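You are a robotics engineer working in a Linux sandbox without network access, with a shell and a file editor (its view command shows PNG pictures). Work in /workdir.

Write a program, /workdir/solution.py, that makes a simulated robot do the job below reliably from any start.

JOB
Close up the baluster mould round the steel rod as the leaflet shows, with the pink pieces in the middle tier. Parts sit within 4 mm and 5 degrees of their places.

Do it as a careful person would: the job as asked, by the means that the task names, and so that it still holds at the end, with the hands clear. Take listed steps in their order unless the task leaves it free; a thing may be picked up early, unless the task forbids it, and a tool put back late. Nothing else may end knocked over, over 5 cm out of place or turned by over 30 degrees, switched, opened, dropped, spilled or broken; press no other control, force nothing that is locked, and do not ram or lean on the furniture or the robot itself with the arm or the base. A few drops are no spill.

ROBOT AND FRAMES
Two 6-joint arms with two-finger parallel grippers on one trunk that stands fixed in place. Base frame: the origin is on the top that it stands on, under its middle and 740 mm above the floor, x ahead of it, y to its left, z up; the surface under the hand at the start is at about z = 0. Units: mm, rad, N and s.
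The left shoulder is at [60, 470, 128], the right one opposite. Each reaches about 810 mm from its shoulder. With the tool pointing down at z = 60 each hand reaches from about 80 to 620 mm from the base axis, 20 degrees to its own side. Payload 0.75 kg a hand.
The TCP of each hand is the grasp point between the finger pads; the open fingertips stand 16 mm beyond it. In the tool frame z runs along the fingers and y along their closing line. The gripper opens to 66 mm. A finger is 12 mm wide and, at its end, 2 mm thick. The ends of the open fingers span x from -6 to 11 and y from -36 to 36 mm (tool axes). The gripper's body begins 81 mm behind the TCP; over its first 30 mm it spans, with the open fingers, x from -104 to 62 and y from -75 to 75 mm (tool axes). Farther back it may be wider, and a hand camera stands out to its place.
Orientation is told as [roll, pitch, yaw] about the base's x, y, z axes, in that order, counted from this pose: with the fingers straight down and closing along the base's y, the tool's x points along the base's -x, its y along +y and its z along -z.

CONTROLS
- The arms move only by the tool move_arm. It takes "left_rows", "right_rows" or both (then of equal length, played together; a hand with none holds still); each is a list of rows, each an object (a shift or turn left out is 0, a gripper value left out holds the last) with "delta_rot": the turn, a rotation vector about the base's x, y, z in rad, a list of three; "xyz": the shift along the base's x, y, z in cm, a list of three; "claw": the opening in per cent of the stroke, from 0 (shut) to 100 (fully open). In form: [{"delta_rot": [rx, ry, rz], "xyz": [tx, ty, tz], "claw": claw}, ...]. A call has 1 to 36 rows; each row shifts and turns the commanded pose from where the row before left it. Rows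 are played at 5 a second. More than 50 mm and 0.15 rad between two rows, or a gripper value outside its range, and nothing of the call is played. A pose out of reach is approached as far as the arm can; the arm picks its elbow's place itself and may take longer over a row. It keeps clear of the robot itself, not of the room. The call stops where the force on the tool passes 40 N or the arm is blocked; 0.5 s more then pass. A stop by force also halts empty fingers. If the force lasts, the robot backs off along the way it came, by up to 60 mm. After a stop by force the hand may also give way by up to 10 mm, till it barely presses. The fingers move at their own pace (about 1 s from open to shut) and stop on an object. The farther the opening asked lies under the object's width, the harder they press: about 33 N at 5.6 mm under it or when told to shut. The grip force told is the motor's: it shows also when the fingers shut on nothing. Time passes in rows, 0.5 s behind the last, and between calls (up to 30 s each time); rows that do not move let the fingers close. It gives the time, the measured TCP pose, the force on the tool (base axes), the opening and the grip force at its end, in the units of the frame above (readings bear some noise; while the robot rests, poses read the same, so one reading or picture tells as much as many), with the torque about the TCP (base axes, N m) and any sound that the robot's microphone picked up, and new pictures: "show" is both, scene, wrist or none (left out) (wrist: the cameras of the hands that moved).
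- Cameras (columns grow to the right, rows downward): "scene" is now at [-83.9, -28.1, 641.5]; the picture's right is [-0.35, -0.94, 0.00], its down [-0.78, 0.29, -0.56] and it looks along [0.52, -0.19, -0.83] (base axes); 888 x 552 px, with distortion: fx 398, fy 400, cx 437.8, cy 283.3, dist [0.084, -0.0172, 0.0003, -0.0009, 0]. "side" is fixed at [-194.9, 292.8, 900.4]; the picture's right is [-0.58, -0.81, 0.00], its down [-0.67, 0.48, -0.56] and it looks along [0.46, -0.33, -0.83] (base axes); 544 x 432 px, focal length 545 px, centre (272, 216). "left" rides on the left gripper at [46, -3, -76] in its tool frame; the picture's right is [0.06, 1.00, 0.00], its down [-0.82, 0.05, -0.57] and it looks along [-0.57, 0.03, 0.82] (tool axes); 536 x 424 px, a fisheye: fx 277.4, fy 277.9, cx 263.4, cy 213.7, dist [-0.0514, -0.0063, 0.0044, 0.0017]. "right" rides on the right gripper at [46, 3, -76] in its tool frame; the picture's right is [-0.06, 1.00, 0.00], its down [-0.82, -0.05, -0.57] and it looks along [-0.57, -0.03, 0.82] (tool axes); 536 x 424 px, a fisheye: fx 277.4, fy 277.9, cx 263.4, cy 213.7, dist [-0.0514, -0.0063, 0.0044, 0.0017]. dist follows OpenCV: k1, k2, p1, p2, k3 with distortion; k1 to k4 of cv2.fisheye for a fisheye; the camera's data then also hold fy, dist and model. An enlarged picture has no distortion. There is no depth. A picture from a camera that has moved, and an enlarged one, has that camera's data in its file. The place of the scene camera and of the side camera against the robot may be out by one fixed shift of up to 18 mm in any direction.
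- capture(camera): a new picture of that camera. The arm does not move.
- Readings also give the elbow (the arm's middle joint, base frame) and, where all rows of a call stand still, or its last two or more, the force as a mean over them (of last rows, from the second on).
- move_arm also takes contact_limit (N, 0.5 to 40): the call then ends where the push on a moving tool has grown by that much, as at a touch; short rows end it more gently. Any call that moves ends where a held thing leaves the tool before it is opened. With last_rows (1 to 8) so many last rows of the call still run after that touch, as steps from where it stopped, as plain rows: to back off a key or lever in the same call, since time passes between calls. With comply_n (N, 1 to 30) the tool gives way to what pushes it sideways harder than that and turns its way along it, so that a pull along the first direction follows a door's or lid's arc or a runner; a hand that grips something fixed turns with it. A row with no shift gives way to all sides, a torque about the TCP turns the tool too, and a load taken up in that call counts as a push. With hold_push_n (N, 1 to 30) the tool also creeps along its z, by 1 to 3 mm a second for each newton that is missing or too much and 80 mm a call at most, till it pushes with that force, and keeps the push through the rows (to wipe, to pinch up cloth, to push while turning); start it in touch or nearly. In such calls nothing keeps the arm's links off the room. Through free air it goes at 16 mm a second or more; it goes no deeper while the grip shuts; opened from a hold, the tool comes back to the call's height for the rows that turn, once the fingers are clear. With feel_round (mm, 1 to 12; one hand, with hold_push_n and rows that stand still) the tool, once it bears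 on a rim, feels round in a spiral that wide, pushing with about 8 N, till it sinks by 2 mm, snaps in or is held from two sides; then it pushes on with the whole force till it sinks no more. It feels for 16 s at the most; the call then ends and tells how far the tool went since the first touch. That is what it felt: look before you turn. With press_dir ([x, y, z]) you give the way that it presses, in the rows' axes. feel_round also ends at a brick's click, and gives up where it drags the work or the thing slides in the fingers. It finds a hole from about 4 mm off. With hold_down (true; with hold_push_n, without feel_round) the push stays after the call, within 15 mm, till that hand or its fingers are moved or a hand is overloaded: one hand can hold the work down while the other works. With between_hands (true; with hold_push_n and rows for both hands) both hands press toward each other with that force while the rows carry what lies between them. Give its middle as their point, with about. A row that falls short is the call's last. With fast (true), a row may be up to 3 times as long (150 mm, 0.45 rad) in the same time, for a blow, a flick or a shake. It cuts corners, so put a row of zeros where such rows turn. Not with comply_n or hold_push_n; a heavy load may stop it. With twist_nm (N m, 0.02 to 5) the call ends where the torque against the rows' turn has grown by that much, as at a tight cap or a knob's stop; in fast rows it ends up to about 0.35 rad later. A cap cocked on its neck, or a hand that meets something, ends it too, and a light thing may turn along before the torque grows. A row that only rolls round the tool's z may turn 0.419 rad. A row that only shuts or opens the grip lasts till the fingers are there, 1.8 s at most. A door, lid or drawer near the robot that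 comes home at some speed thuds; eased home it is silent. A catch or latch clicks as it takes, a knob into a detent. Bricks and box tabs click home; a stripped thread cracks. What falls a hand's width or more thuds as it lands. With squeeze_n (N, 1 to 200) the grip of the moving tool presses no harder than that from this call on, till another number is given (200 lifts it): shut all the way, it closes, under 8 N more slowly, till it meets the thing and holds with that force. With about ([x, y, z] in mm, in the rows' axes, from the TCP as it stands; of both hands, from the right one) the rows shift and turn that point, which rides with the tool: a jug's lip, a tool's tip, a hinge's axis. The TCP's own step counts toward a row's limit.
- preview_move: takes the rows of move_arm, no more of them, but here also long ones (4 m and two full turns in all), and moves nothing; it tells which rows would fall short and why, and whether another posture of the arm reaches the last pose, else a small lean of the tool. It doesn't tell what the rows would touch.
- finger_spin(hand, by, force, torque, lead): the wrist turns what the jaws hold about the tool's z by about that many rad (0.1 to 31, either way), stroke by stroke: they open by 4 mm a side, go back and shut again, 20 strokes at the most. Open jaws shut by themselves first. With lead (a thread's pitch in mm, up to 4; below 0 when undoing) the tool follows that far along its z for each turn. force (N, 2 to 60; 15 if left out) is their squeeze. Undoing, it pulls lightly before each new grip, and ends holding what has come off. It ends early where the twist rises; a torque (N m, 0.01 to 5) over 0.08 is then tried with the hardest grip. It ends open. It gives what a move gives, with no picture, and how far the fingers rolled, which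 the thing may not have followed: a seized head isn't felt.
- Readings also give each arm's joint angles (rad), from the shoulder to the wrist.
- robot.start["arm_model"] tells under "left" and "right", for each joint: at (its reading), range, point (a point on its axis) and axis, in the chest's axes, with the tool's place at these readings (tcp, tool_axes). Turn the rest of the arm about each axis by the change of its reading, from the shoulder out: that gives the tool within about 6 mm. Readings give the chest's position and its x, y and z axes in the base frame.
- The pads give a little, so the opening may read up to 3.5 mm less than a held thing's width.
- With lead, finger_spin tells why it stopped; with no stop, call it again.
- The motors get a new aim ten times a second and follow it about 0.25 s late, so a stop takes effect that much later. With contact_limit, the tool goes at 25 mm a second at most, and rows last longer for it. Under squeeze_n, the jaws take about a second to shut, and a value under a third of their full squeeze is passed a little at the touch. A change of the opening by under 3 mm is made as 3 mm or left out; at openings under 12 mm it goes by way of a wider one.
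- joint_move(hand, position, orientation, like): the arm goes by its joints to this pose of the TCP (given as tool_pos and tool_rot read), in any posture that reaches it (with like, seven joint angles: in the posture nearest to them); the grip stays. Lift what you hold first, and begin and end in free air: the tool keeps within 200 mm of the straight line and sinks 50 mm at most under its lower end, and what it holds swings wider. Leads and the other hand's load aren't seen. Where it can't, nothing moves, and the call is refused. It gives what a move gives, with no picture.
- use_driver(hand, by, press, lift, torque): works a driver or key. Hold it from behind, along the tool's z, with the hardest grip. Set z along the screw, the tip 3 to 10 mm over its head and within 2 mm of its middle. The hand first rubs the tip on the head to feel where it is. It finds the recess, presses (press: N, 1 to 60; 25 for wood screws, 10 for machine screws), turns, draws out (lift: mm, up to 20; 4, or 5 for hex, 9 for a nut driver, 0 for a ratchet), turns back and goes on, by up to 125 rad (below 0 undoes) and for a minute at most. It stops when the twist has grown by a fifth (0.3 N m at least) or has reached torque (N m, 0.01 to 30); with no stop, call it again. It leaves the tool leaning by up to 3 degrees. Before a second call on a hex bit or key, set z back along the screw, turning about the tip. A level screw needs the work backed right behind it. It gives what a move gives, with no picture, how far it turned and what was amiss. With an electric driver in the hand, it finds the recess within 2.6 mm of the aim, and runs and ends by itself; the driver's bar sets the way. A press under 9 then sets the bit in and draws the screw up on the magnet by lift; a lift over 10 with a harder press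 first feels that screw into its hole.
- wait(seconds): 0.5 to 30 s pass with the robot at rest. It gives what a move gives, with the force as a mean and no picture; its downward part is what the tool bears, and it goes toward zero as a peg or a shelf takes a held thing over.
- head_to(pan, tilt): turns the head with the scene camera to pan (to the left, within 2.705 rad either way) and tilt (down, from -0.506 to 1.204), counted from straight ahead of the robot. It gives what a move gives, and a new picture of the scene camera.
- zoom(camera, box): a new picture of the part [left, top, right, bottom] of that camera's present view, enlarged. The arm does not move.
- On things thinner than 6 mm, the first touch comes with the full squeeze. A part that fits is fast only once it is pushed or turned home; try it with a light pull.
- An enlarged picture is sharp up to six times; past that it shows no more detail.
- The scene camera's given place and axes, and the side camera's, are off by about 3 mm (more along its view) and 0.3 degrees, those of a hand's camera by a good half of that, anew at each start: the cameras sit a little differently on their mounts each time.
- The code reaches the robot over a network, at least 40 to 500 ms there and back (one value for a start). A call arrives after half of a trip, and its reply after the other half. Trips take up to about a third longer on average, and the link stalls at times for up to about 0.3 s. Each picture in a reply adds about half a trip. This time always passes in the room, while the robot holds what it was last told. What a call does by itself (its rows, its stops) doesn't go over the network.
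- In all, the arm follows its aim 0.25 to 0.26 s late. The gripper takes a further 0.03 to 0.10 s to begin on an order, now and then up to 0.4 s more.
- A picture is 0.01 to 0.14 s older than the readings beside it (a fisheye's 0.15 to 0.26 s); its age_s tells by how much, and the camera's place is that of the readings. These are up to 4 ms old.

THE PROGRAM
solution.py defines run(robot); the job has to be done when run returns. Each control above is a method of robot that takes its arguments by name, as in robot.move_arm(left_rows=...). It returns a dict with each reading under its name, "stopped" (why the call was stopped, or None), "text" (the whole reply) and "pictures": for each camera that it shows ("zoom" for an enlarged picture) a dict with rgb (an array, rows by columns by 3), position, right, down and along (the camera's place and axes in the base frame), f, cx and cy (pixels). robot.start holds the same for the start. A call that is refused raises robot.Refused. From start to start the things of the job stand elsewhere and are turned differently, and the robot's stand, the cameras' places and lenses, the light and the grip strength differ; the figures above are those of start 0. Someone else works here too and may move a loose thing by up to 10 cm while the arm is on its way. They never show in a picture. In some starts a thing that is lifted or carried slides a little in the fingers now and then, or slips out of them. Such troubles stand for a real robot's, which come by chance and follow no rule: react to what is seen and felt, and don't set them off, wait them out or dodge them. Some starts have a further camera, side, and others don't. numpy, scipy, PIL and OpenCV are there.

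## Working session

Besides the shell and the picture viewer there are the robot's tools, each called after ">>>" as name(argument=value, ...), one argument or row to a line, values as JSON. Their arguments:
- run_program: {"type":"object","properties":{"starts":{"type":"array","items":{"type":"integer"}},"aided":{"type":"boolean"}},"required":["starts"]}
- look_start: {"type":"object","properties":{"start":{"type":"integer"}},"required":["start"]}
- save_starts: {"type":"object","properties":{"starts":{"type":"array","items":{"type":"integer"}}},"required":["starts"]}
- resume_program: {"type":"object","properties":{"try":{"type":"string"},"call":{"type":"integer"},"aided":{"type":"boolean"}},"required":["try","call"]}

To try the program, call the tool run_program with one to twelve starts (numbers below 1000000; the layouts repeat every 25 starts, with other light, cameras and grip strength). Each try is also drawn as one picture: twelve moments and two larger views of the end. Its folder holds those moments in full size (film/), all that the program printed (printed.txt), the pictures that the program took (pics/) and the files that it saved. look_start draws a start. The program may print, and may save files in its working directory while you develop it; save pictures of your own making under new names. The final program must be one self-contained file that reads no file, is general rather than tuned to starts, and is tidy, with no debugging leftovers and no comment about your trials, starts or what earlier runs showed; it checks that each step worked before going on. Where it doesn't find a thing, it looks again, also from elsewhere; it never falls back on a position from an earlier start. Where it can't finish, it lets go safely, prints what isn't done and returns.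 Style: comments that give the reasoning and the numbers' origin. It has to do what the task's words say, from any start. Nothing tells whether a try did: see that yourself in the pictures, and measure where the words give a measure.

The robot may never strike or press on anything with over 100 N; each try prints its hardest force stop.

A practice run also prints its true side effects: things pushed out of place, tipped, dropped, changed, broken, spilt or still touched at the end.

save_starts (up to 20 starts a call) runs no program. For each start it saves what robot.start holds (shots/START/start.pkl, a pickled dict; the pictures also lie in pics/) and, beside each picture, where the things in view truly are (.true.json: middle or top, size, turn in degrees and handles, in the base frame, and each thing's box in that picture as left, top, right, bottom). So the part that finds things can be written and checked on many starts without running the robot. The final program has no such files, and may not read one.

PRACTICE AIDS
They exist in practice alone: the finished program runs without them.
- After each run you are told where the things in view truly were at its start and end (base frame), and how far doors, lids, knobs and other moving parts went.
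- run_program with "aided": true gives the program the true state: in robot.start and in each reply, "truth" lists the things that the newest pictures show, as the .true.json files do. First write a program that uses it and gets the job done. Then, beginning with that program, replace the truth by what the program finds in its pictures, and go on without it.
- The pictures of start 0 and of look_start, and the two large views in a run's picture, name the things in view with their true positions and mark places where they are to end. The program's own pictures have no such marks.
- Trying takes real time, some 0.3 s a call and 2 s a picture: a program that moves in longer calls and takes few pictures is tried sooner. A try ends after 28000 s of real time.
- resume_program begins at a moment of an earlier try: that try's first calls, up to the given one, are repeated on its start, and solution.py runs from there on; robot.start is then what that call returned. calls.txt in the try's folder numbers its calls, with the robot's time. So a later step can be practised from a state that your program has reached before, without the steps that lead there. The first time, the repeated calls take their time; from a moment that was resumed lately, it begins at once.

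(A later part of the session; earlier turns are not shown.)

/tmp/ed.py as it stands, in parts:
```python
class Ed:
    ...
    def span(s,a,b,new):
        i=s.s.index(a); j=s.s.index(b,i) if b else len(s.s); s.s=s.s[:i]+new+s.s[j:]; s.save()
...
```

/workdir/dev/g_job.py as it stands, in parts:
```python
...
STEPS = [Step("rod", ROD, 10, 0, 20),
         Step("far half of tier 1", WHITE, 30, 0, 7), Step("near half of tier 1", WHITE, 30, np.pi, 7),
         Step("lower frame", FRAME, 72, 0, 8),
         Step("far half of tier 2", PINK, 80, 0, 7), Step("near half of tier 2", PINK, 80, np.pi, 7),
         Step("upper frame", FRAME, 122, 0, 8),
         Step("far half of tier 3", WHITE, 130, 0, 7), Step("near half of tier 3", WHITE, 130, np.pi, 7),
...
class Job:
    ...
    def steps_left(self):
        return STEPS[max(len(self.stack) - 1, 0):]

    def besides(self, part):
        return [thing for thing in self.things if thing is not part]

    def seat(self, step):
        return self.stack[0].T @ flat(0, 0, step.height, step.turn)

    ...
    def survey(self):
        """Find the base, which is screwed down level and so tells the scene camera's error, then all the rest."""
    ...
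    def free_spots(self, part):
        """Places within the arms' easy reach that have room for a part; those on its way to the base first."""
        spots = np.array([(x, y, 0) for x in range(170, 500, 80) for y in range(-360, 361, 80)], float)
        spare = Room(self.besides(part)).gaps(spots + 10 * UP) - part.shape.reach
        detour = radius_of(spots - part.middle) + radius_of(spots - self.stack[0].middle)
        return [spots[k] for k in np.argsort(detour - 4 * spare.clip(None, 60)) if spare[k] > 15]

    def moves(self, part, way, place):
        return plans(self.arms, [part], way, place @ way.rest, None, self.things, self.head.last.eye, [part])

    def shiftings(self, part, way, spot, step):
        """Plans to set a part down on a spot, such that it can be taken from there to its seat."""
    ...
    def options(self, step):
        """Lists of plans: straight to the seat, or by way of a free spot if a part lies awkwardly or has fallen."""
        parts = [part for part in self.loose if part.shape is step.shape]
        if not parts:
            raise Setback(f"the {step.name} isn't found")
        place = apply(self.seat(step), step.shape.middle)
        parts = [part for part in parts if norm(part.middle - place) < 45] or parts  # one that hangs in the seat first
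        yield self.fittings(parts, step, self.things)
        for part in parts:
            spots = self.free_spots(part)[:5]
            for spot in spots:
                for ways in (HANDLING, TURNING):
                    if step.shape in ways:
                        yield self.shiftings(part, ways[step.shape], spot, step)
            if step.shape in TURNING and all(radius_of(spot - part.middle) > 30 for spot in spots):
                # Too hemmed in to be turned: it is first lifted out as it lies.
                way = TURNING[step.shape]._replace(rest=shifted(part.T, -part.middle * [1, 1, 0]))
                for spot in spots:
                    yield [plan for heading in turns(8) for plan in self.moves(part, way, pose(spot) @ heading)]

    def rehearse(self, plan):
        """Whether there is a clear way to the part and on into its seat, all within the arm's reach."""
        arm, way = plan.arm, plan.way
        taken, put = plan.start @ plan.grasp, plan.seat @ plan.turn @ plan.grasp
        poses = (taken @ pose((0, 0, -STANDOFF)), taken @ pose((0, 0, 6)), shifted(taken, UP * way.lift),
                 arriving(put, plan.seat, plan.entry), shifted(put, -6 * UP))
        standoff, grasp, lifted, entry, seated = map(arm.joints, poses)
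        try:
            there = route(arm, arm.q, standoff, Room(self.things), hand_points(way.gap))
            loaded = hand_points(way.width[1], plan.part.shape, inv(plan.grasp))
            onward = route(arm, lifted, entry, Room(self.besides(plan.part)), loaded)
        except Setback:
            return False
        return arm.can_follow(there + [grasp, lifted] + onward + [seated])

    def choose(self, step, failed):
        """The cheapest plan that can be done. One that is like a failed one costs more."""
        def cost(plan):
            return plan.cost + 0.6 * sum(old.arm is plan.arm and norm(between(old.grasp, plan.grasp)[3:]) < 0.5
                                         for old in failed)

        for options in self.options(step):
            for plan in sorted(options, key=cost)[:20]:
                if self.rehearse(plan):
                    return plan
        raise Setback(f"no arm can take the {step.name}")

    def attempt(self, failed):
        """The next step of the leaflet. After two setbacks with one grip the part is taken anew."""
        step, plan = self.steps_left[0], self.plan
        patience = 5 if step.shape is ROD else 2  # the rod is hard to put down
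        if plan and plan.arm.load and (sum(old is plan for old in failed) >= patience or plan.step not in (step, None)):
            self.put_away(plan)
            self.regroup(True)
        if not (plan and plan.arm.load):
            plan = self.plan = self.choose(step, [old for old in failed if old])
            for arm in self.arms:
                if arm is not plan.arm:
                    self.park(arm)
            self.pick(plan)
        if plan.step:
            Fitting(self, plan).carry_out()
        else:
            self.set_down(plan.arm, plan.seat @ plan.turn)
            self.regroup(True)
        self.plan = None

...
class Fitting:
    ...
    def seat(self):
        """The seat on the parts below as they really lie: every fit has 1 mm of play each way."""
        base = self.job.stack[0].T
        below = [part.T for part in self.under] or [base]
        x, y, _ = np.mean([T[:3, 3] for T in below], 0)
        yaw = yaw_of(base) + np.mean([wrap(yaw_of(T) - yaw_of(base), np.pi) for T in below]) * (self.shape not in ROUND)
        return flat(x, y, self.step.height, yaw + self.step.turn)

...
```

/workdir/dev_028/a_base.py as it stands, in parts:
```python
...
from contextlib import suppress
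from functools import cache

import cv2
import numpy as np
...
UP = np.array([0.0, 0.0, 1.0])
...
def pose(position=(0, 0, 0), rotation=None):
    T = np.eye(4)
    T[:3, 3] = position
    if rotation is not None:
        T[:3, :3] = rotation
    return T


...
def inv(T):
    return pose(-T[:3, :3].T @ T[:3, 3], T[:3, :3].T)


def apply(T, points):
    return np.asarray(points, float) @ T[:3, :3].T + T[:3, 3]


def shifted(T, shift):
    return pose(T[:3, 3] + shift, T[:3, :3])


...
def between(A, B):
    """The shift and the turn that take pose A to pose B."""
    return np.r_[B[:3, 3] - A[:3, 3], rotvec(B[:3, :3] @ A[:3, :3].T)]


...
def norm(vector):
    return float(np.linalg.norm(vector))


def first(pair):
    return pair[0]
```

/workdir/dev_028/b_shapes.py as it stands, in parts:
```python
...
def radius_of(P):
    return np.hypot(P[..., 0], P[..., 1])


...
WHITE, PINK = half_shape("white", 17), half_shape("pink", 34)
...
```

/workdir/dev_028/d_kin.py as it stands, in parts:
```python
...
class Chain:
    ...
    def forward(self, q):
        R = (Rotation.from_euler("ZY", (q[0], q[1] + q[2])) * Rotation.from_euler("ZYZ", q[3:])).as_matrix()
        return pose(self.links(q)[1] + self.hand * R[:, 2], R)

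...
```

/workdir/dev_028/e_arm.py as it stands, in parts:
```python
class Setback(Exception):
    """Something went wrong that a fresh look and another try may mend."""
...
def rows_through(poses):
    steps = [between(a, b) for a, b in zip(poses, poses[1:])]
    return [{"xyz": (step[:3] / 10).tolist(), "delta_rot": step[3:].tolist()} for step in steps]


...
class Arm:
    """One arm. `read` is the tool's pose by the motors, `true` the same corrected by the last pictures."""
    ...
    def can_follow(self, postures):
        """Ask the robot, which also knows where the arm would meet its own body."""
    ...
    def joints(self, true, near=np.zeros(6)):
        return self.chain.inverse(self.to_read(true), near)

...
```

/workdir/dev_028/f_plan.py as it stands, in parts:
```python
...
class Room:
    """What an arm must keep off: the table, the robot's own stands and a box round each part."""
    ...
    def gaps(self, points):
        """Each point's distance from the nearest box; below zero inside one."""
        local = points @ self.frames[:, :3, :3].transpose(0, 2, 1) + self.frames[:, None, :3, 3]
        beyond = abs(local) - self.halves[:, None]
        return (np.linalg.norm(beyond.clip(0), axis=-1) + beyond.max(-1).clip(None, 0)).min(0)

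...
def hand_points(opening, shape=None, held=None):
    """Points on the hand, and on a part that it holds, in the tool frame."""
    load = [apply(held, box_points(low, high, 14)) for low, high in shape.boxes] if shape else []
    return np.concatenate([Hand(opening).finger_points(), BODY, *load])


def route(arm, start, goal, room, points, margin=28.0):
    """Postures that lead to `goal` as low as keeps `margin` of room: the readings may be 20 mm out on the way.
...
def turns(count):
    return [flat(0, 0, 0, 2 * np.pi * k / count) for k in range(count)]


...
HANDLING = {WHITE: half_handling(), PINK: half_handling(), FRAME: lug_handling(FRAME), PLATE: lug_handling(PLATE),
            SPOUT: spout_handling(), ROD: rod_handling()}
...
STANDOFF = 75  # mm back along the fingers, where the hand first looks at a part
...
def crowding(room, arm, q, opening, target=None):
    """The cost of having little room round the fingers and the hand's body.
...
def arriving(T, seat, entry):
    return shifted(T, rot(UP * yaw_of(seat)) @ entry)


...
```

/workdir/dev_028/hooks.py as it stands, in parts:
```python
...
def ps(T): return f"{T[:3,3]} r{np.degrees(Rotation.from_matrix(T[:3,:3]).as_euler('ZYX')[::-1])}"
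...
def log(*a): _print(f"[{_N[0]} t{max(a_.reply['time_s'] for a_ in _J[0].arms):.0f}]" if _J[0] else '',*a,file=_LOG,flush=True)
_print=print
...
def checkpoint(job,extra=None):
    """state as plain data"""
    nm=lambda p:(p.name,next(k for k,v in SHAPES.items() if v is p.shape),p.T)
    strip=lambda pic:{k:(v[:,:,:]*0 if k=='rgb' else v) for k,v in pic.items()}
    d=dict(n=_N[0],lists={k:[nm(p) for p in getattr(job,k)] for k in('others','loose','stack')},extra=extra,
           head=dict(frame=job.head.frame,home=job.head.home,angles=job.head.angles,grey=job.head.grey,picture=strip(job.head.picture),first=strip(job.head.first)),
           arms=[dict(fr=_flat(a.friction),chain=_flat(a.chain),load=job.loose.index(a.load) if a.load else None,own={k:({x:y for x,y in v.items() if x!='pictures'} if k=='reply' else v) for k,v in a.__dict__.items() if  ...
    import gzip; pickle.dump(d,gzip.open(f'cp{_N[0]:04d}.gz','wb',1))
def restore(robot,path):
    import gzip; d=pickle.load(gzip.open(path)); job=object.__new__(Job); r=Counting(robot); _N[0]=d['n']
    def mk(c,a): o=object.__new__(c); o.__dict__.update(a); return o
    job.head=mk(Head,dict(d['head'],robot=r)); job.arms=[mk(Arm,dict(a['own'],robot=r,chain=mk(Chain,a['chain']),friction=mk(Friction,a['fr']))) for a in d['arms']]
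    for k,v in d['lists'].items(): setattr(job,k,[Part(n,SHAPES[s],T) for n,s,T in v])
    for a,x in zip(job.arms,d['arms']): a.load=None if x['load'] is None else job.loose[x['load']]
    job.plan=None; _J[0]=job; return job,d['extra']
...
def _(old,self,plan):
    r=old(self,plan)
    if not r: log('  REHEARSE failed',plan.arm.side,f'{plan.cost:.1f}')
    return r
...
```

View /workdir/runs/030_start20/film.png

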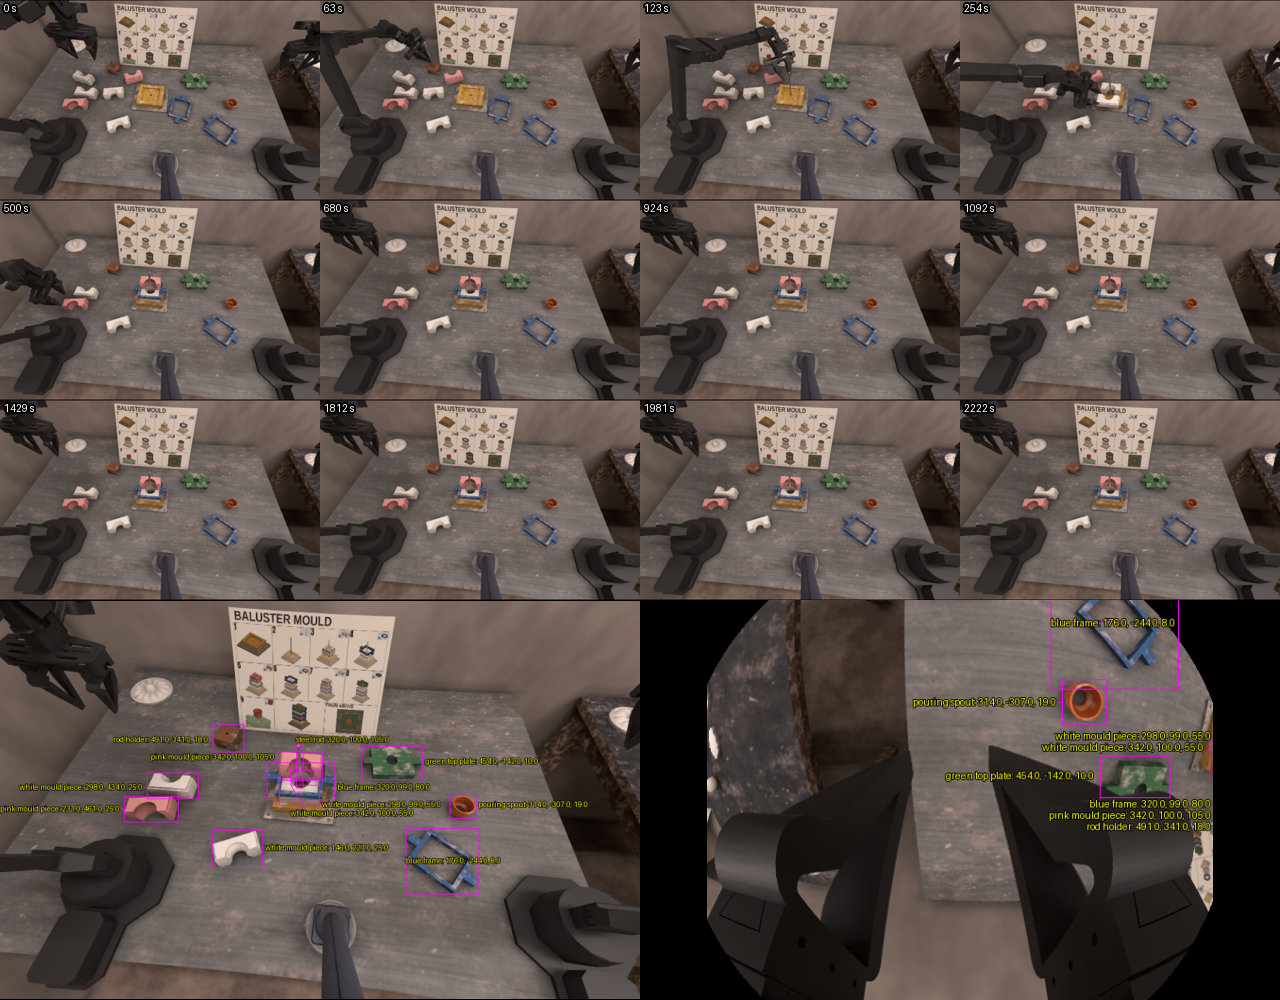

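```bash
cd /workdir; sed -n '246,266p' runs/030_start20/calls.txt | tr '\n' ';'; sed -n 171,227p dev/b_shapes.py; cat dev/idlib.txt | head -60
cat > dev/p1.py <<'E'


def run(robot):
    job=Job(robot); job.survey(); checkpoint(job)
    arm=job.arms[0]
    part=min((p for p in job.loose if p.shape is PINK),key=lambda p:radius_of(p.middle-arm.chain.shoulder))
    _print(ps(part.T))
    room=Room(job.besides(part)); way=HANDLING[PINK]; seen=set()
    def ask(qs):
        legs=zip([arm.q]+qs,qs)
        path=np.concatenate([np.linspace(a,b,36//len(qs)+1)[1:] for a,b in legs])
        return job.head.robot.preview_move(left_rows=rows_through([arm.command]+[arm.chain.forward(q) for q in path]))['text']
    for (grasp,c),nm in zip(way.grasps,[(s,l,u) for s in(1,-1) for l in(4,12,20,28,36,44) for u in 'ud']):
        H=part.T@grasp
        qs=[arm.joints(H@pose((0,0,-d))) for d in(130,75,32,0)]
        t=ask(qs)
        cr=crowding(room,arm,qs[-1],60,part)
        log(nm,np.round(qs[-1],2).tolist(),f'slack {min(map(arm.chain.slack,qs[1:])):.2f} crowd {cr:.1f}',t)
E
./build.sh dev/hooks.py dev/p1.py
```

```text
246 477.9 s move_arm;247 479.0 s move_arm;248 479.7 s zoom;249 480.5 s zoom;250 481.2 s zoom;251 481.9 s zoom;252 482.6 s zoom;253 483.3 s zoom;254 484.0 s zoom;255 486.1 s preview_move;256 492.2 s move_arm;257 493.4 s move_arm;258 494.0 s zoom;259 498.0 s move_arm;260 499.7 s move_arm;261 500.9 s move_arm;262 501.5 s zoom;263 503.6 s move_arm;264 506.9 s move_arm;265 513.7 s move_arm;266 514.1 s zoom;    """An A3 sheet. Origin: the middle of its foot; it stands leaning back."""
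    return Shape("paper", prism(oblong(a, 1), 0, H), lambda P: in_box(P, a, 1, 0, H), boxes=[((-a, -1, 0), (a, 80, H))])


class Hand:
    """The gripper as a solid in the tool frame, measured on pictures of it. The tips are at z = 16."""

    middle, reach = np.array([0.0, 0.0, -100.0]), 150.0
    RAIL = ((-24, -75, -100), (24, 75, -74))
    WRIST = ((-30, -32, -230), (30, 32, -100))
    CAMERA = ((24, -14, -94), (62, 14, -72))
    MOUNT = ((-110, -24, -137), (-55, 24, -86))
    BRACKET = ((-55, -12, -125), (-24, 12, -98))

    def __init__(self, opening, boxes=(RAIL, WRIST, CAMERA, MOUNT, BRACKET)):
        self.opening, self.boxes = opening, boxes

    def finger(self, back):
        """Half width, inner and outer face of a finger, `back` mm behind its tip."""
        half = self.opening / 2
        return np.minimum(5.5 + 0.34 * back, 29), half + 0.1 * back, half + 2 + np.minimum(0.45 * back, 24)

    def solid(self, P):
        back = 16 - P[..., 2]
        width, inner, outer = self.finger(back)
        across = abs(P[..., 1])
        hit = (back > -1) & (back < 92) & (abs(P[..., 0]) < width + 1) & (across > inner - 1) & (across < outer + 1)
        for low, high in self.boxes:
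            hit |= np.all((P > low) & (P < high), -1)
        return hit

    def finger_points(self):
        back = np.arange(0, 92, 7.0)
        width, inner, outer = self.finger(back)
        rib = 5.5 + 0.1 * back  # the outer side is only a rib
        return np.concatenate([np.c_[a * x, s * y, 16 - back]
                               for a in (-1, 0, 1) for s in (-1, 1) for x, y in ((width, inner), (rib, outer))])

    def body_points(self):
        return np.concatenate([box_points(low, high, 16) for low, high in self.boxes])


class Forearm:
    """What the forearm hides: a bar along z, from the wrist to the elbow."""

    middle, reach = np.array([0.0, 0.0, 140.0]), 180.0

    @staticmethod
    def solid(P):
        return radius_of(P) < 36


WHITE, PINK = half_shape("white", 17), half_shape("pink", 34)
FRAME, PLATE, BASE, SPOUT = frame_shape(), plate_shape(), base_shape(), spout_shape()
ROD, HOLDER, LEAFLET = rod_shape(), holder_shape(), leaflet_shape()


exec(open('/workdir/dev/tools.py').read()); exec(open('/workdir/dev/layouts.py').read())
def plot(sets,w=450,h=200,line=True,title=''):
    im=np.full((h,w,3),255,np.uint8); X=np.concatenate([s[0] for s in sets]); Y=np.concatenate([s[1] for s in sets])
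    f=lambda x,y:np.c_[10+(x-X.min())/(np.ptp(X)+1e-9)*(w-20),h-10-(y-Y.min())/(np.ptp(Y)+1e-9)*(h-30)].astype(np.int32)
    for (x,y),col in zip(sets,((0,0,220),(220,0,0),(0,150,0),(0,0,0))):
        p=f(x,y)
        if line: cv2.polylines(im,[p],False,col,1,cv2.LINE_AA)
        for a in p: cv2.circle(im,tuple(a.tolist()),2,col,-1)
    cv2.putText(im,f"{title} x {X.min():.1f}..{X.max():.1f} y {Y.min():.2f}..{Y.max():.2f}",(5,13),0,.42,(0,0,0),1,cv2.LINE_AA); cv2.rectangle(im,(0,0),(w-1,h-1),(128,128,128)); return im
def recs(path):
    f=open(path,'rb'); o=[]
    while True:
        try: o.append(pickle.load(f))
        except EOFError: return o
def series(run,n,side):
    r=FakeRobot(n); arm=Arm(r,side); cmd=arm.read.copy(); ch=arm.chain; out=[]; qc=arm.q
    for k,name,args,rep,_ in recs(f'/workdir/runs/{run}/rec.pkl'):
        rows=args.get(side+'_rows')
        if rows is None and name!='wait': continue
        qs=[]
        for row in rows or []:
            cmd=nudged(cmd,np.r_[np.array(row.get('xyz',[0,0,0]))*10,row.get('delta_rot',[0,0,0])],cmd[:3,3]); qc=ch.inverse(cmd,qc); qs.append(qc)
        arm.note(rep); q=arm.q; T=ch.forward(q)
        J=np.stack([between(T,ch.forward(q+e*1e-5))/1e-5 for e in np.eye(6)],1); J[:3]/=1000
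        tau=J.T@np.r_[rep[side+'_ft_force'],rep[side+'_torque']]
        out.append(dict(k=k,t=rep['time_s'],qc=qc,q=q,tau=tau,rows=len(rows or []),qs=qs,qj=np.array(rep[side+'_joint angles'])))
    return out
2143 solution.py
```

>>> run_program(
  starts=[20],
)

```text
start 20: the program ran to its end; ended at 43 s after 45 calls; force stops 0; side effects: none; picture: runs/031_start20/film.png
truly, at the start (base frame, mm): steel rod middle [492.0, 341.0, 101.0], turned -103.0 degrees; white mould piece middle [146.0, 227.0, 25.0], turned -65.0 degrees; white mould piece middle [394.0, 484.0, 25.0], turned 76.0 degrees; blue frame middle [268.0, -59.0, 8.0], turned 167.0 degrees; pink mould piece middle [231.0, 461.0, 25.0], turned -81.0 degrees; pink mould piece middle [433.0, 213.0, 25.0], turned 117.0 degrees; blue frame middle [176.0, -244.0, 8.0], turned -125.0 degrees; white mould piece middle [317.0, 296.0, 25.0], turned -77.0 degrees; white mould piece middle [298.0, 434.0, 25.0], turned 91.0 degrees; green top plate middle [454.0, -142.0, 10.0], turned -85.0 degrees; pouring spout middle [314.0, -307.0, 19.0], turned 15.0 degrees; rod holder middle [492.0, 341.0, 18.0], turned -103.0 degrees; leaflet middle [641.0, 113.0, 133.0], turned -90.0 degrees
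truly, at the end (base frame, mm): steel rod middle [492.0, 341.0, 101.0], turned -103.0 degrees; white mould piece middle [146.0, 227.0, 25.0], turned -65.0 degrees; white mould piece middle [394.0, 484.0, 25.0], turned 76.0 degrees; blue frame middle [268.0, -59.0, 8.0], turned 167.0 degrees; pink mould piece middle [231.0, 461.0, 25.0], turned -81.0 degrees; pink mould piece middle [433.0, 213.0, 25.0], turned 117.0 degrees; blue frame middle [176.0, -244.0, 8.0], turned -125.0 degrees; white mould piece middle [317.0, 296.0, 25.0], turned -77.0 degrees; white mould piece middle [298.0, 434.0, 25.0], turned 91.0 degrees; green top plate middle [454.0, -142.0, 10.0], turned -85.0 degrees; pouring spout middle [314.0, -307.0, 19.0], turned 15.0 degrees; rod holder middle [492.0, 341.0, 18.0], turned -103.0 degrees
[213.2 444.9  -0.3] r[  0.   -0.1 -81.4]
```

```bash
cd /workdir; grep -v "cand" runs/031_start20/log.txt | cut -c1-520
```

```text
[21 t8] STOCK leaflet [560.2 110.4  -0. ] -90 | rod holder [496.8 328.4  -0.4] 77 | white half [420.  465.3  -0.1] 76 | white half [130.8 205.1  -0.2] -65 | white half [324.2 421.   -0.1] 91 | white half [299.5 277.8  -0.1] -77 | pink half [456.9 209.4  -0.5] 116 | pink half [213.2 444.9  -0.3] -81 | frame [ 180.6 -257.9   -0.6] 55 | frame [272.2 -72.2  -0.6] 167 | top plate [ 458.4 -155.     0.2] 95 | spout [ 317.8 -320.2    0.1] 1 | rod [496.7 328.4   5.6] 77 | base [324.1  86.8   0. ] -90
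[22 t8] (1, 4, 'u') [-0.4, -0.14, 2.35, 0.07, 0.96, 0.98] slack 0.56 crowd 2.3 every row is in reach
[23 t8] (1, 4, 'd') [-0.4, -0.14, 2.35, 0.07, 0.96, -2.16] slack 0.56 crowd 2.3 every row is in reach
[24 t8] (1, 12, 'u') [-0.52, -0.06, 2.3, 0.19, 1.04, 0.8] slack 0.61 crowd inf every row is in reach
[25 t8] (1, 12, 'd') [-0.52, -0.06, 2.3, 0.19, 1.04, -2.34] slack 0.61 crowd inf every row is in reach
[26 t8] (1, 20, 'u') [-0.61, 0.02, 2.26, 0.28, 1.12, 0.66] slack 0.65 crowd inf every row is in reach
[27 t8] (1, 20, 'd') [-0.61, 0.02, 2.26, 0.28, 1.12, -2.49] slack 0.57 crowd inf every row is in reach
[28 t8] (1, 28, 'u') [-0.69, 0.12, 2.21, 0.34, 1.21, 0.55] slack 0.70 crowd inf every row is in reach
[29 t8] (1, 28, 'd') [-0.69, 0.12, 2.21, 0.34, 1.21, -2.59] slack 0.46 crowd inf every row is in reach
[30 t8] (1, 36, 'u') [-0.75, 0.22, 2.16, 0.39, 1.3, 0.46] slack 0.64 crowd inf every row is in reach
[31 t8] (1, 36, 'd') [-0.75, 0.22, 2.16, 0.39, 1.3, -2.68] slack 0.37 crowd inf every row is in reach
[32 t8] (1, 44, 'u') [-0.8, 0.32, 2.11, 0.42, 1.39, 0.4] slack 0.56 crowd inf every row is in reach
[33 t8] (1, 44, 'd') [-0.8, 0.32, 2.11, 0.42, 1.39, -2.75] slack 0.31 crowd inf every row is in reach
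[34 t8] (-1, 4, 'u') [0.2, -0.25, 2.43, -0.09, 0.96, -1.47] slack 0.45 crowd 0.6 left hand would fall short: row 36 (row 36: the arm would meet the robot's body; short by 5.0 mm and 0.0 rad; no clear posture reaches the last pose from here; it does with the tool turned by [-0.209, 0.157, -0.017] rad about the base axes)
[35 t8] (-1, 4, 'd') [0.2, -0.25, 2.43, -0.09, 0.96, 1.67] slack 0.45 crowd 0.6 left hand would fall short: row 36 (row 36: the arm would meet the robot's body; short by 6.0 mm and 0.0 rad; no clear posture reaches the last pose from here; it does with the tool turned by [-0.035, 0.262, -0.017] rad about the base axes)
[36 t8] (-1, 12, 'u') [0.37, -0.22, 2.43, -0.25, 0.99, -1.21] slack 0.47 crowd 0.9 left hand would fall short: row 35, 36 (row 35: the arm would meet the robot's body; short by 3.0 mm and 0.0 rad; no clear posture reaches the last pose from here; it does with the tool turned by [-0.209, 0.157, -0.035] rad about the base axes)
[37 t8] (-1, 12, 'd') [0.37, -0.22, 2.43, -0.25, 0.99, 1.93] slack 0.47 crowd 0.9 left hand would fall short: row 35, 36 (row 35: the arm would meet the robot's body; short by 4.0 mm and 0.0 rad; no clear posture reaches the last pose from here; it does with the tool turned by [-0.035, 0.262, -0.052] rad about the base axes)
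[38 t8] (-1, 20, 'u') [0.52, -0.16, 2.42, -0.38, 1.04, -0.98] slack 0.49 crowd 1.2 left hand would fall short: row 35, 36 (row 35: the arm would meet the robot's body; short by 5.0 mm and 0.0 rad; no clear posture reaches the last pose from here; it does with the tool turned by [-0.209, 0.14, -0.07] rad about the base axes)
[39 t8] (-1, 20, 'd') [0.52, -0.16, 2.42, -0.38, 1.04, 2.17] slack 0.49 crowd 1.2 left hand would fall short: row 35, 36 (row 35: the arm would meet the robot's body; short by 6.0 mm and 0.0 rad; no clear posture reaches the last pose from here; it does with the tool turned by [-0.035, 0.244, -0.087] rad about the base axes)
[40 t8] (-1, 28, 'u') [0.66, -0.08, 2.41, -0.48, 1.11, -0.78] slack 0.50 crowd 1.3 left hand would fall short: row 34, 35, 36 (row 34: the arm would meet the robot's body; short by 3.0 mm and 0.0 rad; no clear posture reaches the last pose from here; it does with the tool turned by [-0.209, 0.14, -0.087] rad about the base axes)
[41 t8] (-1, 28, 'd') [0.66, -0.08, 2.41, -0.48, 1.11, 2.36] slack 0.50 crowd 1.3 left hand would fall short: row 34, 35, 36 (row 34: the arm would meet the robot's body; short by 4.0 mm and 0.0 rad; no clear posture reaches the last pose from here; it does with the tool turned by [-0.035, 0.227, -0.122] rad about the base axes)
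[42 t8] (-1, 36, 'u') [0.76, 0.03, 2.39, -0.55, 1.18, -0.63] slack 0.52 crowd 1.3 left hand would fall short: row 36 (row 36: the arm would meet the robot's body; short by 4.0 mm and 0.0 rad; no clear posture reaches the last pose from here; it does with the tool turned by [-0.209, 0.122, -0.105] rad about the base axes)
[43 t8] (-1, 36, 'd') [0.76, 0.03, 2.39, -0.55, 1.18, 2.51] slack 0.52 crowd 1.3 left hand would fall short: row 36 (row 36: the arm would meet the robot's body; short by 7.0 mm and 0.0 rad; no clear posture reaches the last pose from here; it does with the tool turned by [-0.035, 0.209, -0.157] rad about the base axes)
[44 t8] (-1, 44, 'u') [0.85, 0.14, 2.36, -0.59, 1.26, -0.5] slack 0.55 crowd 1.3 left hand would fall short: row 35, 36 (row 35: the arm would meet the robot's body; short by 4.0 mm and 0.0 rad; no clear posture reaches the last pose from here; it does with the tool turned by [-0.209, 0.105, -0.122] rad about the base axes)
[45 t8] (-1, 44, 'd') [0.85, 0.14, 2.36, -0.59, 1.26, 2.64] slack 0.42 crowd 1.3 left hand would fall short: row 34, 35, 36 (row 34: the arm would meet the robot's body; short by 3.0 mm and 0.0 rad; no clear posture reaches the last pose from here; it does with the tool turned by [-0.035, 0.192, -0.175] rad about the base axes)
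```

```bash
cd /workdir; cat > /tmp/e.py <<'E'
exec(open('/workdir/dev/ed.txt').read())
a=Ed('a_base.py'); a.rep("from functools import cache\n","from functools import cache\nfrom itertools import islice\n")
g=Ed('g_job.py')
g.rep('''                    yield [plan for heading in turns(8) for plan in self.moves(part, way, pose(spot) @ heading)]

''','''                    yield [plan for heading in turns(8) for plan in self.moves(part, way, pose(spot) @ heading)]
        for part in parts:
            yield from self.clearings(part)

    def clearings(self, part):
        """Lists of plans that move a neighbour out of the way, nearest first. A finger needs up to 35 mm of room."""
        def gap(other):
            return Room([part]).gaps(apply(other.T, other.shape.points)).min()

        for other in sorted((other for other in self.loose if other is not part and gap(other) < 35), key=gap):
            later = next(step for step in self.steps_left if step.shape is other.shape)
            spots = [spot for spot in self.free_spots(other) if radius_of(spot - part.middle) > 170]
            for spot in spots[:3]:
                yield self.shiftings(other, HANDLING[other.shape], spot, later)

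''')
g.span('''    def rehearse(self, plan):''','''    def attempt(self, failed):''','''    def rehearse(self, plan):
        """How many of a plan's two legs, to the part and on into its seat, are clear and within the arm's reach."""
        arm, way, legs = plan.arm, plan.way, 0
        taken, put = plan.start @ plan.grasp, plan.seat @ plan.turn @ plan.grasp
        poses = (taken @ pose((0, 0, -STANDOFF)), taken @ pose((0, 0, 6)), shifted(taken, UP * way.lift),
                 arriving(put, plan.seat, plan.entry), shifted(put, -6 * UP))
        standoff, grasp, lifted, entry, seated = map(arm.joints, poses)
        with suppress(Setback):
            there = route(arm, arm.q, standoff, Room(self.things), hand_points(way.gap)) + [grasp, lifted]
            legs = int(arm.can_follow(there))
            if legs:
                loaded = hand_points(way.width[1], plan.part.shape, inv(plan.grasp))
                onward = route(arm, lifted, entry, Room(self.besides(plan.part)), loaded)
                legs += arm.can_follow(there + onward + [seated])
        return legs

    def choose(self, step, failed):
        """The cheapest plan that can be done. One that is like a failed one costs more."""
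        def cost(plan):
            return plan.cost + 0.6 * sum(old.arm is plan.arm and norm(between(old.grasp, plan.grasp)[3:]) < 0.5
                                         for old in failed)

        def hopeful(plan):
            return not any(arm is plan.arm and np.allclose(hand, plan.start @ plan.grasp) for arm, hand in barred)

        barred = []  # many plans share a grasp; one that can't be reached mustn't crowd out the rest
        for options in self.options(step):
            for plan in islice(filter(hopeful, sorted(options, key=cost)), 20):
                legs = self.rehearse(plan)
                if legs == 2:
                    return plan
                if legs == 0:
                    barred.append((plan.arm, plan.start @ plan.grasp))
        raise Setback(f"no arm can take the {step.name}")

''')
h=Ed('hooks.py')
h.rep("if not r: log('  REHEARSE failed',plan.arm.side,f'{plan.cost:.1f}')","if r<2: log('  REHEARSE',r,plan.part.name,plan.arm.side,f'{plan.cost:.1f}',plan.grasp[:3,3])")
E
python3 /tmp/e.py; awk 'length>120{print FILENAME": "FNR}' dev/[a-z]_*.py; sed -n 40,75p dev/b_shapes.py; cat dev/layouts.py
```

```text
    """A part as the cameras see it: points on its sharp edges and a test for what is solid.

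    `cones` lists round walls as (r_low, z_low, r_high, z_high): their outline depends on the view.
    """

    def __init__(self, colour, lines, solid, cones=(), pitch=2.5, boxes=None):
        self.colour, self.solid, self.cones = colour, solid, cones
        points, tangents = [], []
        for line in lines:
            line = np.asarray(line, float)
            steps = np.diff(line, axis=0)
            run = np.r_[0, np.cumsum(np.linalg.norm(steps, axis=1))]
            count = max(1, int(run[-1] / pitch))
            at = (np.arange(count) + 0.5) * run[-1] / count
            points.append(np.stack([np.interp(at, run, line[:, k]) for k in range(3)], 1))
            tangents.append(steps[np.searchsorted(run, at) - 1])
        self.points = np.concatenate(points)
        self.tangents = np.concatenate(tangents)
        self.tangents /= np.linalg.norm(self.tangents, axis=1, keepdims=True)
        self.low, self.high = self.points.min(0), self.points.max(0)
        self.middle = (self.low + self.high) / 2
        self.reach = np.linalg.norm(self.points - self.middle, axis=1).max()
        grid = lattice(self.low + 0.5, self.high - 0.5, 3.5)
        self.filling = grid[solid(grid)]
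        self.boxes = boxes or [(self.low, self.high)]

    def edges(self, eye):
        """Edge points and their directions for a camera at `eye`, all in the part's frame."""
        points, tangents = [self.points], [self.tangents]
        for r0, z0, r1, z1 in self.cones:
            # A ray grazes a cone where the wall's normal is square to it.
            grazing = (r0 + (r1 - r0) / (z1 - z0) * (eye[2] - z0)) / max(radius_of(eye), 1e-6)
            if abs(grazing) < 1:
                for side in (1, -1):
                    angle = np.arctan2(eye[1], eye[0]) + side * np.arccos(grazing)
                    out = np.array([np.cos(angle), np.sin(angle), 0])
import pickle
BASEXY={0:(270,-100),1:(320,-100),2:(320,-100),3:(320,-100),4:(320,0),5:(320,0),6:(320,-100),7:(320,-100),8:(320,50),9:(320,-100),10:(270,-50),11:(320,0),12:(320,50)}
class FakeRobot:
    def __init__(s,n): s.start=pickle.load(open(f'/workdir/shots/{n}/start.pkl','rb'))
def layout(n):
    parts=[]
    for x in json.load(open(f'/workdir/shots/{n}/pics/000_scene.true.json'))['things']:
        S={'white':WHITE,'pink':PINK,'blue':FRAME,'green':PLATE,'pouring':SPOUT,'steel':ROD,'rod':HOLDER,'leaflet':LEAFLET}.get(x['name'].split()[0])
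        if S is None: continue
        T=flat(*x['centre'][:2],x['foot_top_z'][0],np.radians(x['yaw']))
        if S in(WHITE,PINK): T=T@pose((0,-22,0))
        if S is LEAFLET: T=T@pose((0,-96,0),rot([-.47,0,0]))
        parts.append(Part(x['name'],S,T))
    parts.append(Part('base',BASE,flat(*BASEXY[n],0,-np.pi/2)))
    return parts
```

```bash
cd /workdir; python3 - <<'E'
exec(open('/workdir/dev/ed.txt').read())
g=Ed('g_job.py')
g.rep("next(step for step in self.steps_left if step.shape is other.shape)","next(step for step in self.steps_left + STEPS if step.shape is other.shape)")
E
cat > /tmp/c.py <<'E'
exec(open('/workdir/dev/idlib.txt').read())
import os; os.makedirs('/tmp/rp',exist_ok=True); os.chdir('/tmp/rp')
exec(open('/workdir/dev/hooks.py').read())
class R:
    Refused=RuntimeError; start={}
job,_=restore(R(),glob.glob('/workdir/runs/031_start20/cp*.gz')[0])
job.mishaps=(Setback,)
def near(shape,xy): return min((p for p in job.loose if p.shape is shape),key=lambda p:radius_of(p.middle-[*xy,0]))
for step,xy in zip(STEPS[:5],[(492,341),(394,484),(317,296),(268,-59),(433,213)]):
    p=near(step.shape,xy); p.T=job.seat(step); job.seated(p)
pink=near(PINK,(231,461))
def can(self,qs):
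    return all(radius_of(self.chain.forward(q)[:3,3]-self.chain.shoulder)>178 or self.chain.forward(q)[2,3]>62 for q in qs)
Arm.can_follow=can
step=job.steps_left[0]; _print(step.name)
t=time.time()
for k,o in enumerate(job.options(step)):
    o=sorted(o,key=first)
    takes={}
    for p in o: takes.setdefault((p.part.name,p.arm.side,tuple(np.round((p.start@p.grasp)[:3,3]).tolist())),round(p.cost,1))
    _print(k,len(o),f'{time.time()-t:.0f}s',o and o[0].seat[:2,3],list(takes.items())[:14] if k in(0,1,11) else len(takes))
t=time.time(); p=job.choose(step,[]); _print('chosen',p.part.name,p.cost,ps(p.start@p.grasp),p.step and p.step.name,ps(p.seat),time.time()-t)
_print(open('log.txt').read()[-1500:])
E
python3 /tmp/c.py
```

```text
near half of tier 2
0 8 0s [324.   86.8] [(('pink half', 'left', (229.0, 490.0, 52.0)), np.float64(4.1)), (('pink half', 'left', (228.0, 492.0, 51.0)), np.float64(5.2)), (('pink half', 'left', (241.0, 407.0, 52.0)), np.float64(5.8)), (('pink half', 'left', (228.0, 494.0, 51.0)), np.float64(6.9))]
1 86 4s [250.  301.9] [(('pink half', 'left', (229.0, 490.0, 52.0)), np.float64(4.6)), (('pink half', 'left', (227.0, 499.0, 47.0)), np.float64(5.2)), (('pink half', 'left', (241.0, 407.0, 52.0)), np.float64(5.6)), (('pink half', 'left', (228.0, 492.0, 51.0)), np.float64(5.9)), (('pink half', 'left', (228.0, 495.0, 50.0)), np.float64(6.5)), (('pink half', 'left', (228.0, 494.0, 51.0)), np.float64(6.8)), (('pink half', 'left', (228.0, 497.0, 49.0)), np.float64(6.9))]
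2 0 4s [] 0
3 86 8s [345.5 295.5] 7
4 0 8s [] 0
5 65 12s [185.5  55.5] 7
6 0 12s [] 0
7 51 16s [170.  -18.1] 7
8 0 16s [] 0
9 12 18s [ 314.5 -135.5] 5
10 0 18s [] 0
11 0 18s [] []
12 0 18s [] 0
13 0 18s [] 0
14 0 19s [] 0
15 0 19s [] 0
16 144 22s [330.  301.9] 12
17 102 26s [154.5  24.5] 12
18 65 30s [148.1 -40. ] 10
chosen pink half 5.826987344679143 [241.2 406.6  51.7] r[180.   -3.9  98.6] near half of tier 2 [324.   86.8  88. ] r[-12.   0.  90.] 2.4494755268096924
[21 t8]   REHEARSE 0 pink half left 4.1 [-42.  22.  52.]
[21 t8]   REHEARSE 0 pink half left 5.2 [-44.   22.   51.7]
[21 t8]   choose 2.4s
```

```bash
cd /workdir; ./build.sh dev/hooks.py
```

```text
2147 solution.py
```

>>> run_program(
  starts=[20,45,70,95],
)

```text
start 20: the program ran to its end; ended at 1241 s after 583 calls; force stops 0; side effects: none; picture: runs/032_start20/film.png
truly, at the start (base frame, mm): steel rod middle [492.0, 341.0, 101.0], turned -103.0 degrees; white mould piece middle [146.0, 227.0, 25.0], turned -65.0 degrees; white mould piece middle [394.0, 484.0, 25.0], turned 76.0 degrees; blue frame middle [268.0, -59.0, 8.0], turned 167.0 degrees; pink mould piece middle [231.0, 461.0, 25.0], turned -81.0 degrees; pink mould piece middle [433.0, 213.0, 25.0], turned 117.0 degrees; blue frame middle [176.0, -244.0, 8.0], turned -125.0 degrees; white mould piece middle [317.0, 296.0, 25.0], turned -77.0 degrees; white mould piece middle [298.0, 434.0, 25.0], turned 91.0 degrees; green top plate middle [454.0, -142.0, 10.0], turned -85.0 degrees; pouring spout middle [314.0, -307.0, 19.0], turned 15.0 degrees; rod holder middle [492.0, 341.0, 18.0], turned -103.0 degrees; leaflet middle [641.0, 113.0, 133.0], turned -90.0 degrees
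truly, at the end (base frame, mm): steel rod middle [320.0, 100.0, 105.0], turned -148.0 degrees; white mould piece middle [297.0, 99.0, 155.0], turned 91.0 degrees; white mould piece middle [298.0, 100.0, 55.0], turned 91.0 degrees; blue frame middle [319.0, 99.0, 80.0], turned 91.0 degrees; pink mould piece middle [296.0, 98.0, 105.0], turned 91.0 degrees; pink mould piece middle [340.0, 99.0, 105.0], turned -89.0 degrees; blue frame middle [318.0, 99.0, 130.0], turned 91.0 degrees; white mould piece middle [342.0, 100.0, 55.0], turned -89.0 degrees; white mould piece middle [341.0, 100.0, 155.0], turned -89.0 degrees; green top plate middle [320.0, 100.0, 182.0], turned -89.0 degrees; pouring spout middle [321.0, 100.0, 201.0], turned -47.0 degrees; rod holder middle [491.0, 341.0, 18.0], turned -103.0 degrees
setback: the left arm can't reach there
the mould is closed
left 0 calls 583 real 1702 cpu 258

start 45: the program ran to its end; ended at 1235 s after 609 calls; force stops 0; side effects: none; picture: runs/032_start45/film.png
truly, at the start (base frame, mm): steel rod middle [492.0, 341.0, 101.0], turned -103.0 degrees; white mould piece middle [146.0, 227.0, 25.0], turned -65.0 degrees; white mould piece middle [394.0, 484.0, 25.0], turned 76.0 degrees; blue frame middle [268.0, -59.0, 8.0], turned 167.0 degrees; pink mould piece middle [231.0, 461.0, 25.0], turned -81.0 degrees; pink mould piece middle [433.0, 213.0, 25.0], turned 117.0 degrees; blue frame middle [176.0, -244.0, 8.0], turned -125.0 degrees; white mould piece middle [317.0, 296.0, 25.0], turned -77.0 degrees; white mould piece middle [298.0, 434.0, 25.0], turned 91.0 degrees; green top plate middle [454.0, -142.0, 10.0], turned -85.0 degrees; pouring spout middle [314.0, -307.0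, 19.0], turned 15.0 degrees; rod holder middle [492.0, 341.0, 18.0], turned -103.0 degrees
truly, at the end (base frame, mm): steel rod middle [320.0, 100.0, 105.0], turned -151.0 degrees; white mould piece middle [300.0, 99.0, 155.0], turned 91.0 degrees; white mould piece middle [299.0, 99.0, 55.0], turned 90.0 degrees; blue frame middle [321.0, 99.0, 80.0], turned 91.0 degrees; pink mould piece middle [299.0, 98.0, 105.0], turned 92.0 degrees; pink mould piece middle [343.0, 100.0, 105.0], turned -88.0 degrees; blue frame middle [322.0, 100.0, 130.0], turned 92.0 degrees; white mould piece middle [343.0, 100.0, 55.0], turned -90.0 degrees; white mould piece middle [344.0, 100.0, 155.0], turned -89.0 degrees; green top plate middle [321.0, 99.0, 182.0], turned -89.0 degrees; pouring spout middle [320.0, 98.0, 201.0], turned -47.0 degrees; rod holder middle [492.0, 342.0, 18.0], turned -103.0 degrees
setback: the frame isn't where it should be
setback: it left the fingers
the mould is closed
left 0 calls 609 real 1707 cpu 233

start 70: the program ran to its end; ended at 1162 s after 577 calls; force stops 0; side effects: none; picture: runs/032_start70/film.png
truly, at the start (base frame, mm): steel rod middle [492.0, 341.0, 101.0], turned -103.0 degrees; white mould piece middle [146.0, 227.0, 25.0], turned -65.0 degrees; white mould piece middle [394.0, 484.0, 25.0], turned 76.0 degrees; blue frame middle [268.0, -59.0, 8.0], turned 167.0 degrees; pink mould piece middle [231.0, 461.0, 25.0], turned -81.0 degrees; pink mould piece middle [433.0, 213.0, 25.0], turned 117.0 degrees; blue frame middle [176.0, -244.0, 8.0], turned -125.0 degrees; white mould piece middle [317.0, 296.0, 25.0], turned -77.0 degrees; white mould piece middle [298.0, 434.0, 25.0],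 turned 91.0 degrees; green top plate middle [454.0, -142.0, 10.0], turned -85.0 degrees; pouring spout middle [314.0, -307.0, 19.0], turned 15.0 degrees; rod holder middle [492.0, 341.0, 18.0], turned -103.0 degrees
truly, at the end (base frame, mm): steel rod middle [320.0, 100.0, 105.0], turned -151.0 degrees; white mould piece middle [299.0, 100.0, 155.0], turned 91.0 degrees; white mould piece middle [298.0, 100.0, 55.0], turned 91.0 degrees; blue frame middle [320.0, 99.0, 80.0], turned 91.0 degrees; pink mould piece middle [299.0, 99.0, 105.0], turned 91.0 degrees; pink mould piece middle [343.0, 99.0, 105.0], turned -89.0 degrees; blue frame middle [321.0, 100.0, 130.0], turned 91.0 degrees; white mould piece middle [342.0, 100.0, 55.0], turned -89.0 degrees; white mould piece middle [343.0, 101.0, 155.0], turned -89.0 degrees; green top plate middle [321.0, 101.0, 182.0], turned -89.0 degrees; pouring spout middle [320.0, 101.0, 201.0], turned -45.0 degrees; rod holder middle [491.0, 343.0, 18.0], turned -103.0 degrees
setback: it left the fingers
the mould is closed
left 0 calls 577 real 1602 cpu 245

start 95: the program ran to its end; ended at 1130 s after 512 calls; force stops 0; side effects: none; picture: runs/032_start95/film.png
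truly, at the start (base frame, mm): steel rod middle [492.0, 341.0, 101.0], turned -103.0 degrees; white mould piece middle [146.0, 227.0, 25.0], turned -65.0 degrees; white mould piece middle [394.0, 484.0, 25.0], turned 76.0 degrees; blue frame middle [268.0, -59.0, 8.0], turned 167.0 degrees; pink mould piece middle [231.0, 461.0, 25.0], turned -81.0 degrees; pink mould piece middle [433.0, 213.0, 25.0], turned 117.0 degrees; blue frame middle [176.0, -244.0, 8.0], turned -125.0 degrees; white mould piece middle [317.0, 296.0, 25.0], turned -77.0 degrees; white mould piece middle [298.0, 434.0, 25.0], turned 91.0 degrees; green top plate middle [454.0, -142.0, 10.0], turned -85.0 degrees; pouring spout middle [314.0, -307.0, 19.0], turned 15.0 degrees; rod holder middle [492.0, 341.0, 18.0], turned -103.0 degrees
truly, at the end (base frame, mm): steel rod middle [320.0, 100.0, 105.0], turned -149.0 degrees; white mould piece middle [299.0, 100.0, 155.0], turned 90.0 degrees; white mould piece middle [299.0, 99.0, 55.0], turned 90.0 degrees; blue frame middle [321.0, 100.0, 80.0], turned 91.0 degrees; pink mould piece middle [344.0, 101.0, 105.0], turned -89.0 degrees; pink mould piece middle [300.0, 100.0, 105.0], turned 91.0 degrees; blue frame middle [321.0, 100.0, 130.0], turned 91.0 degrees; white mould piece middle [343.0, 100.0, 55.0], turned -90.0 degrees; white mould piece middle [342.0, 100.0, 155.0], turned -90.0 degrees; green top plate middle [321.0, 101.0, 182.0], turned -90.0 degrees; pouring spout middle [321.0, 101.0, 201.0], turned -45.0 degrees; rod holder middle [493.0, 341.0, 18.0], turned -103.0 degrees
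the mould is closed
left 0 calls 512 real 1600 cpu 240
```

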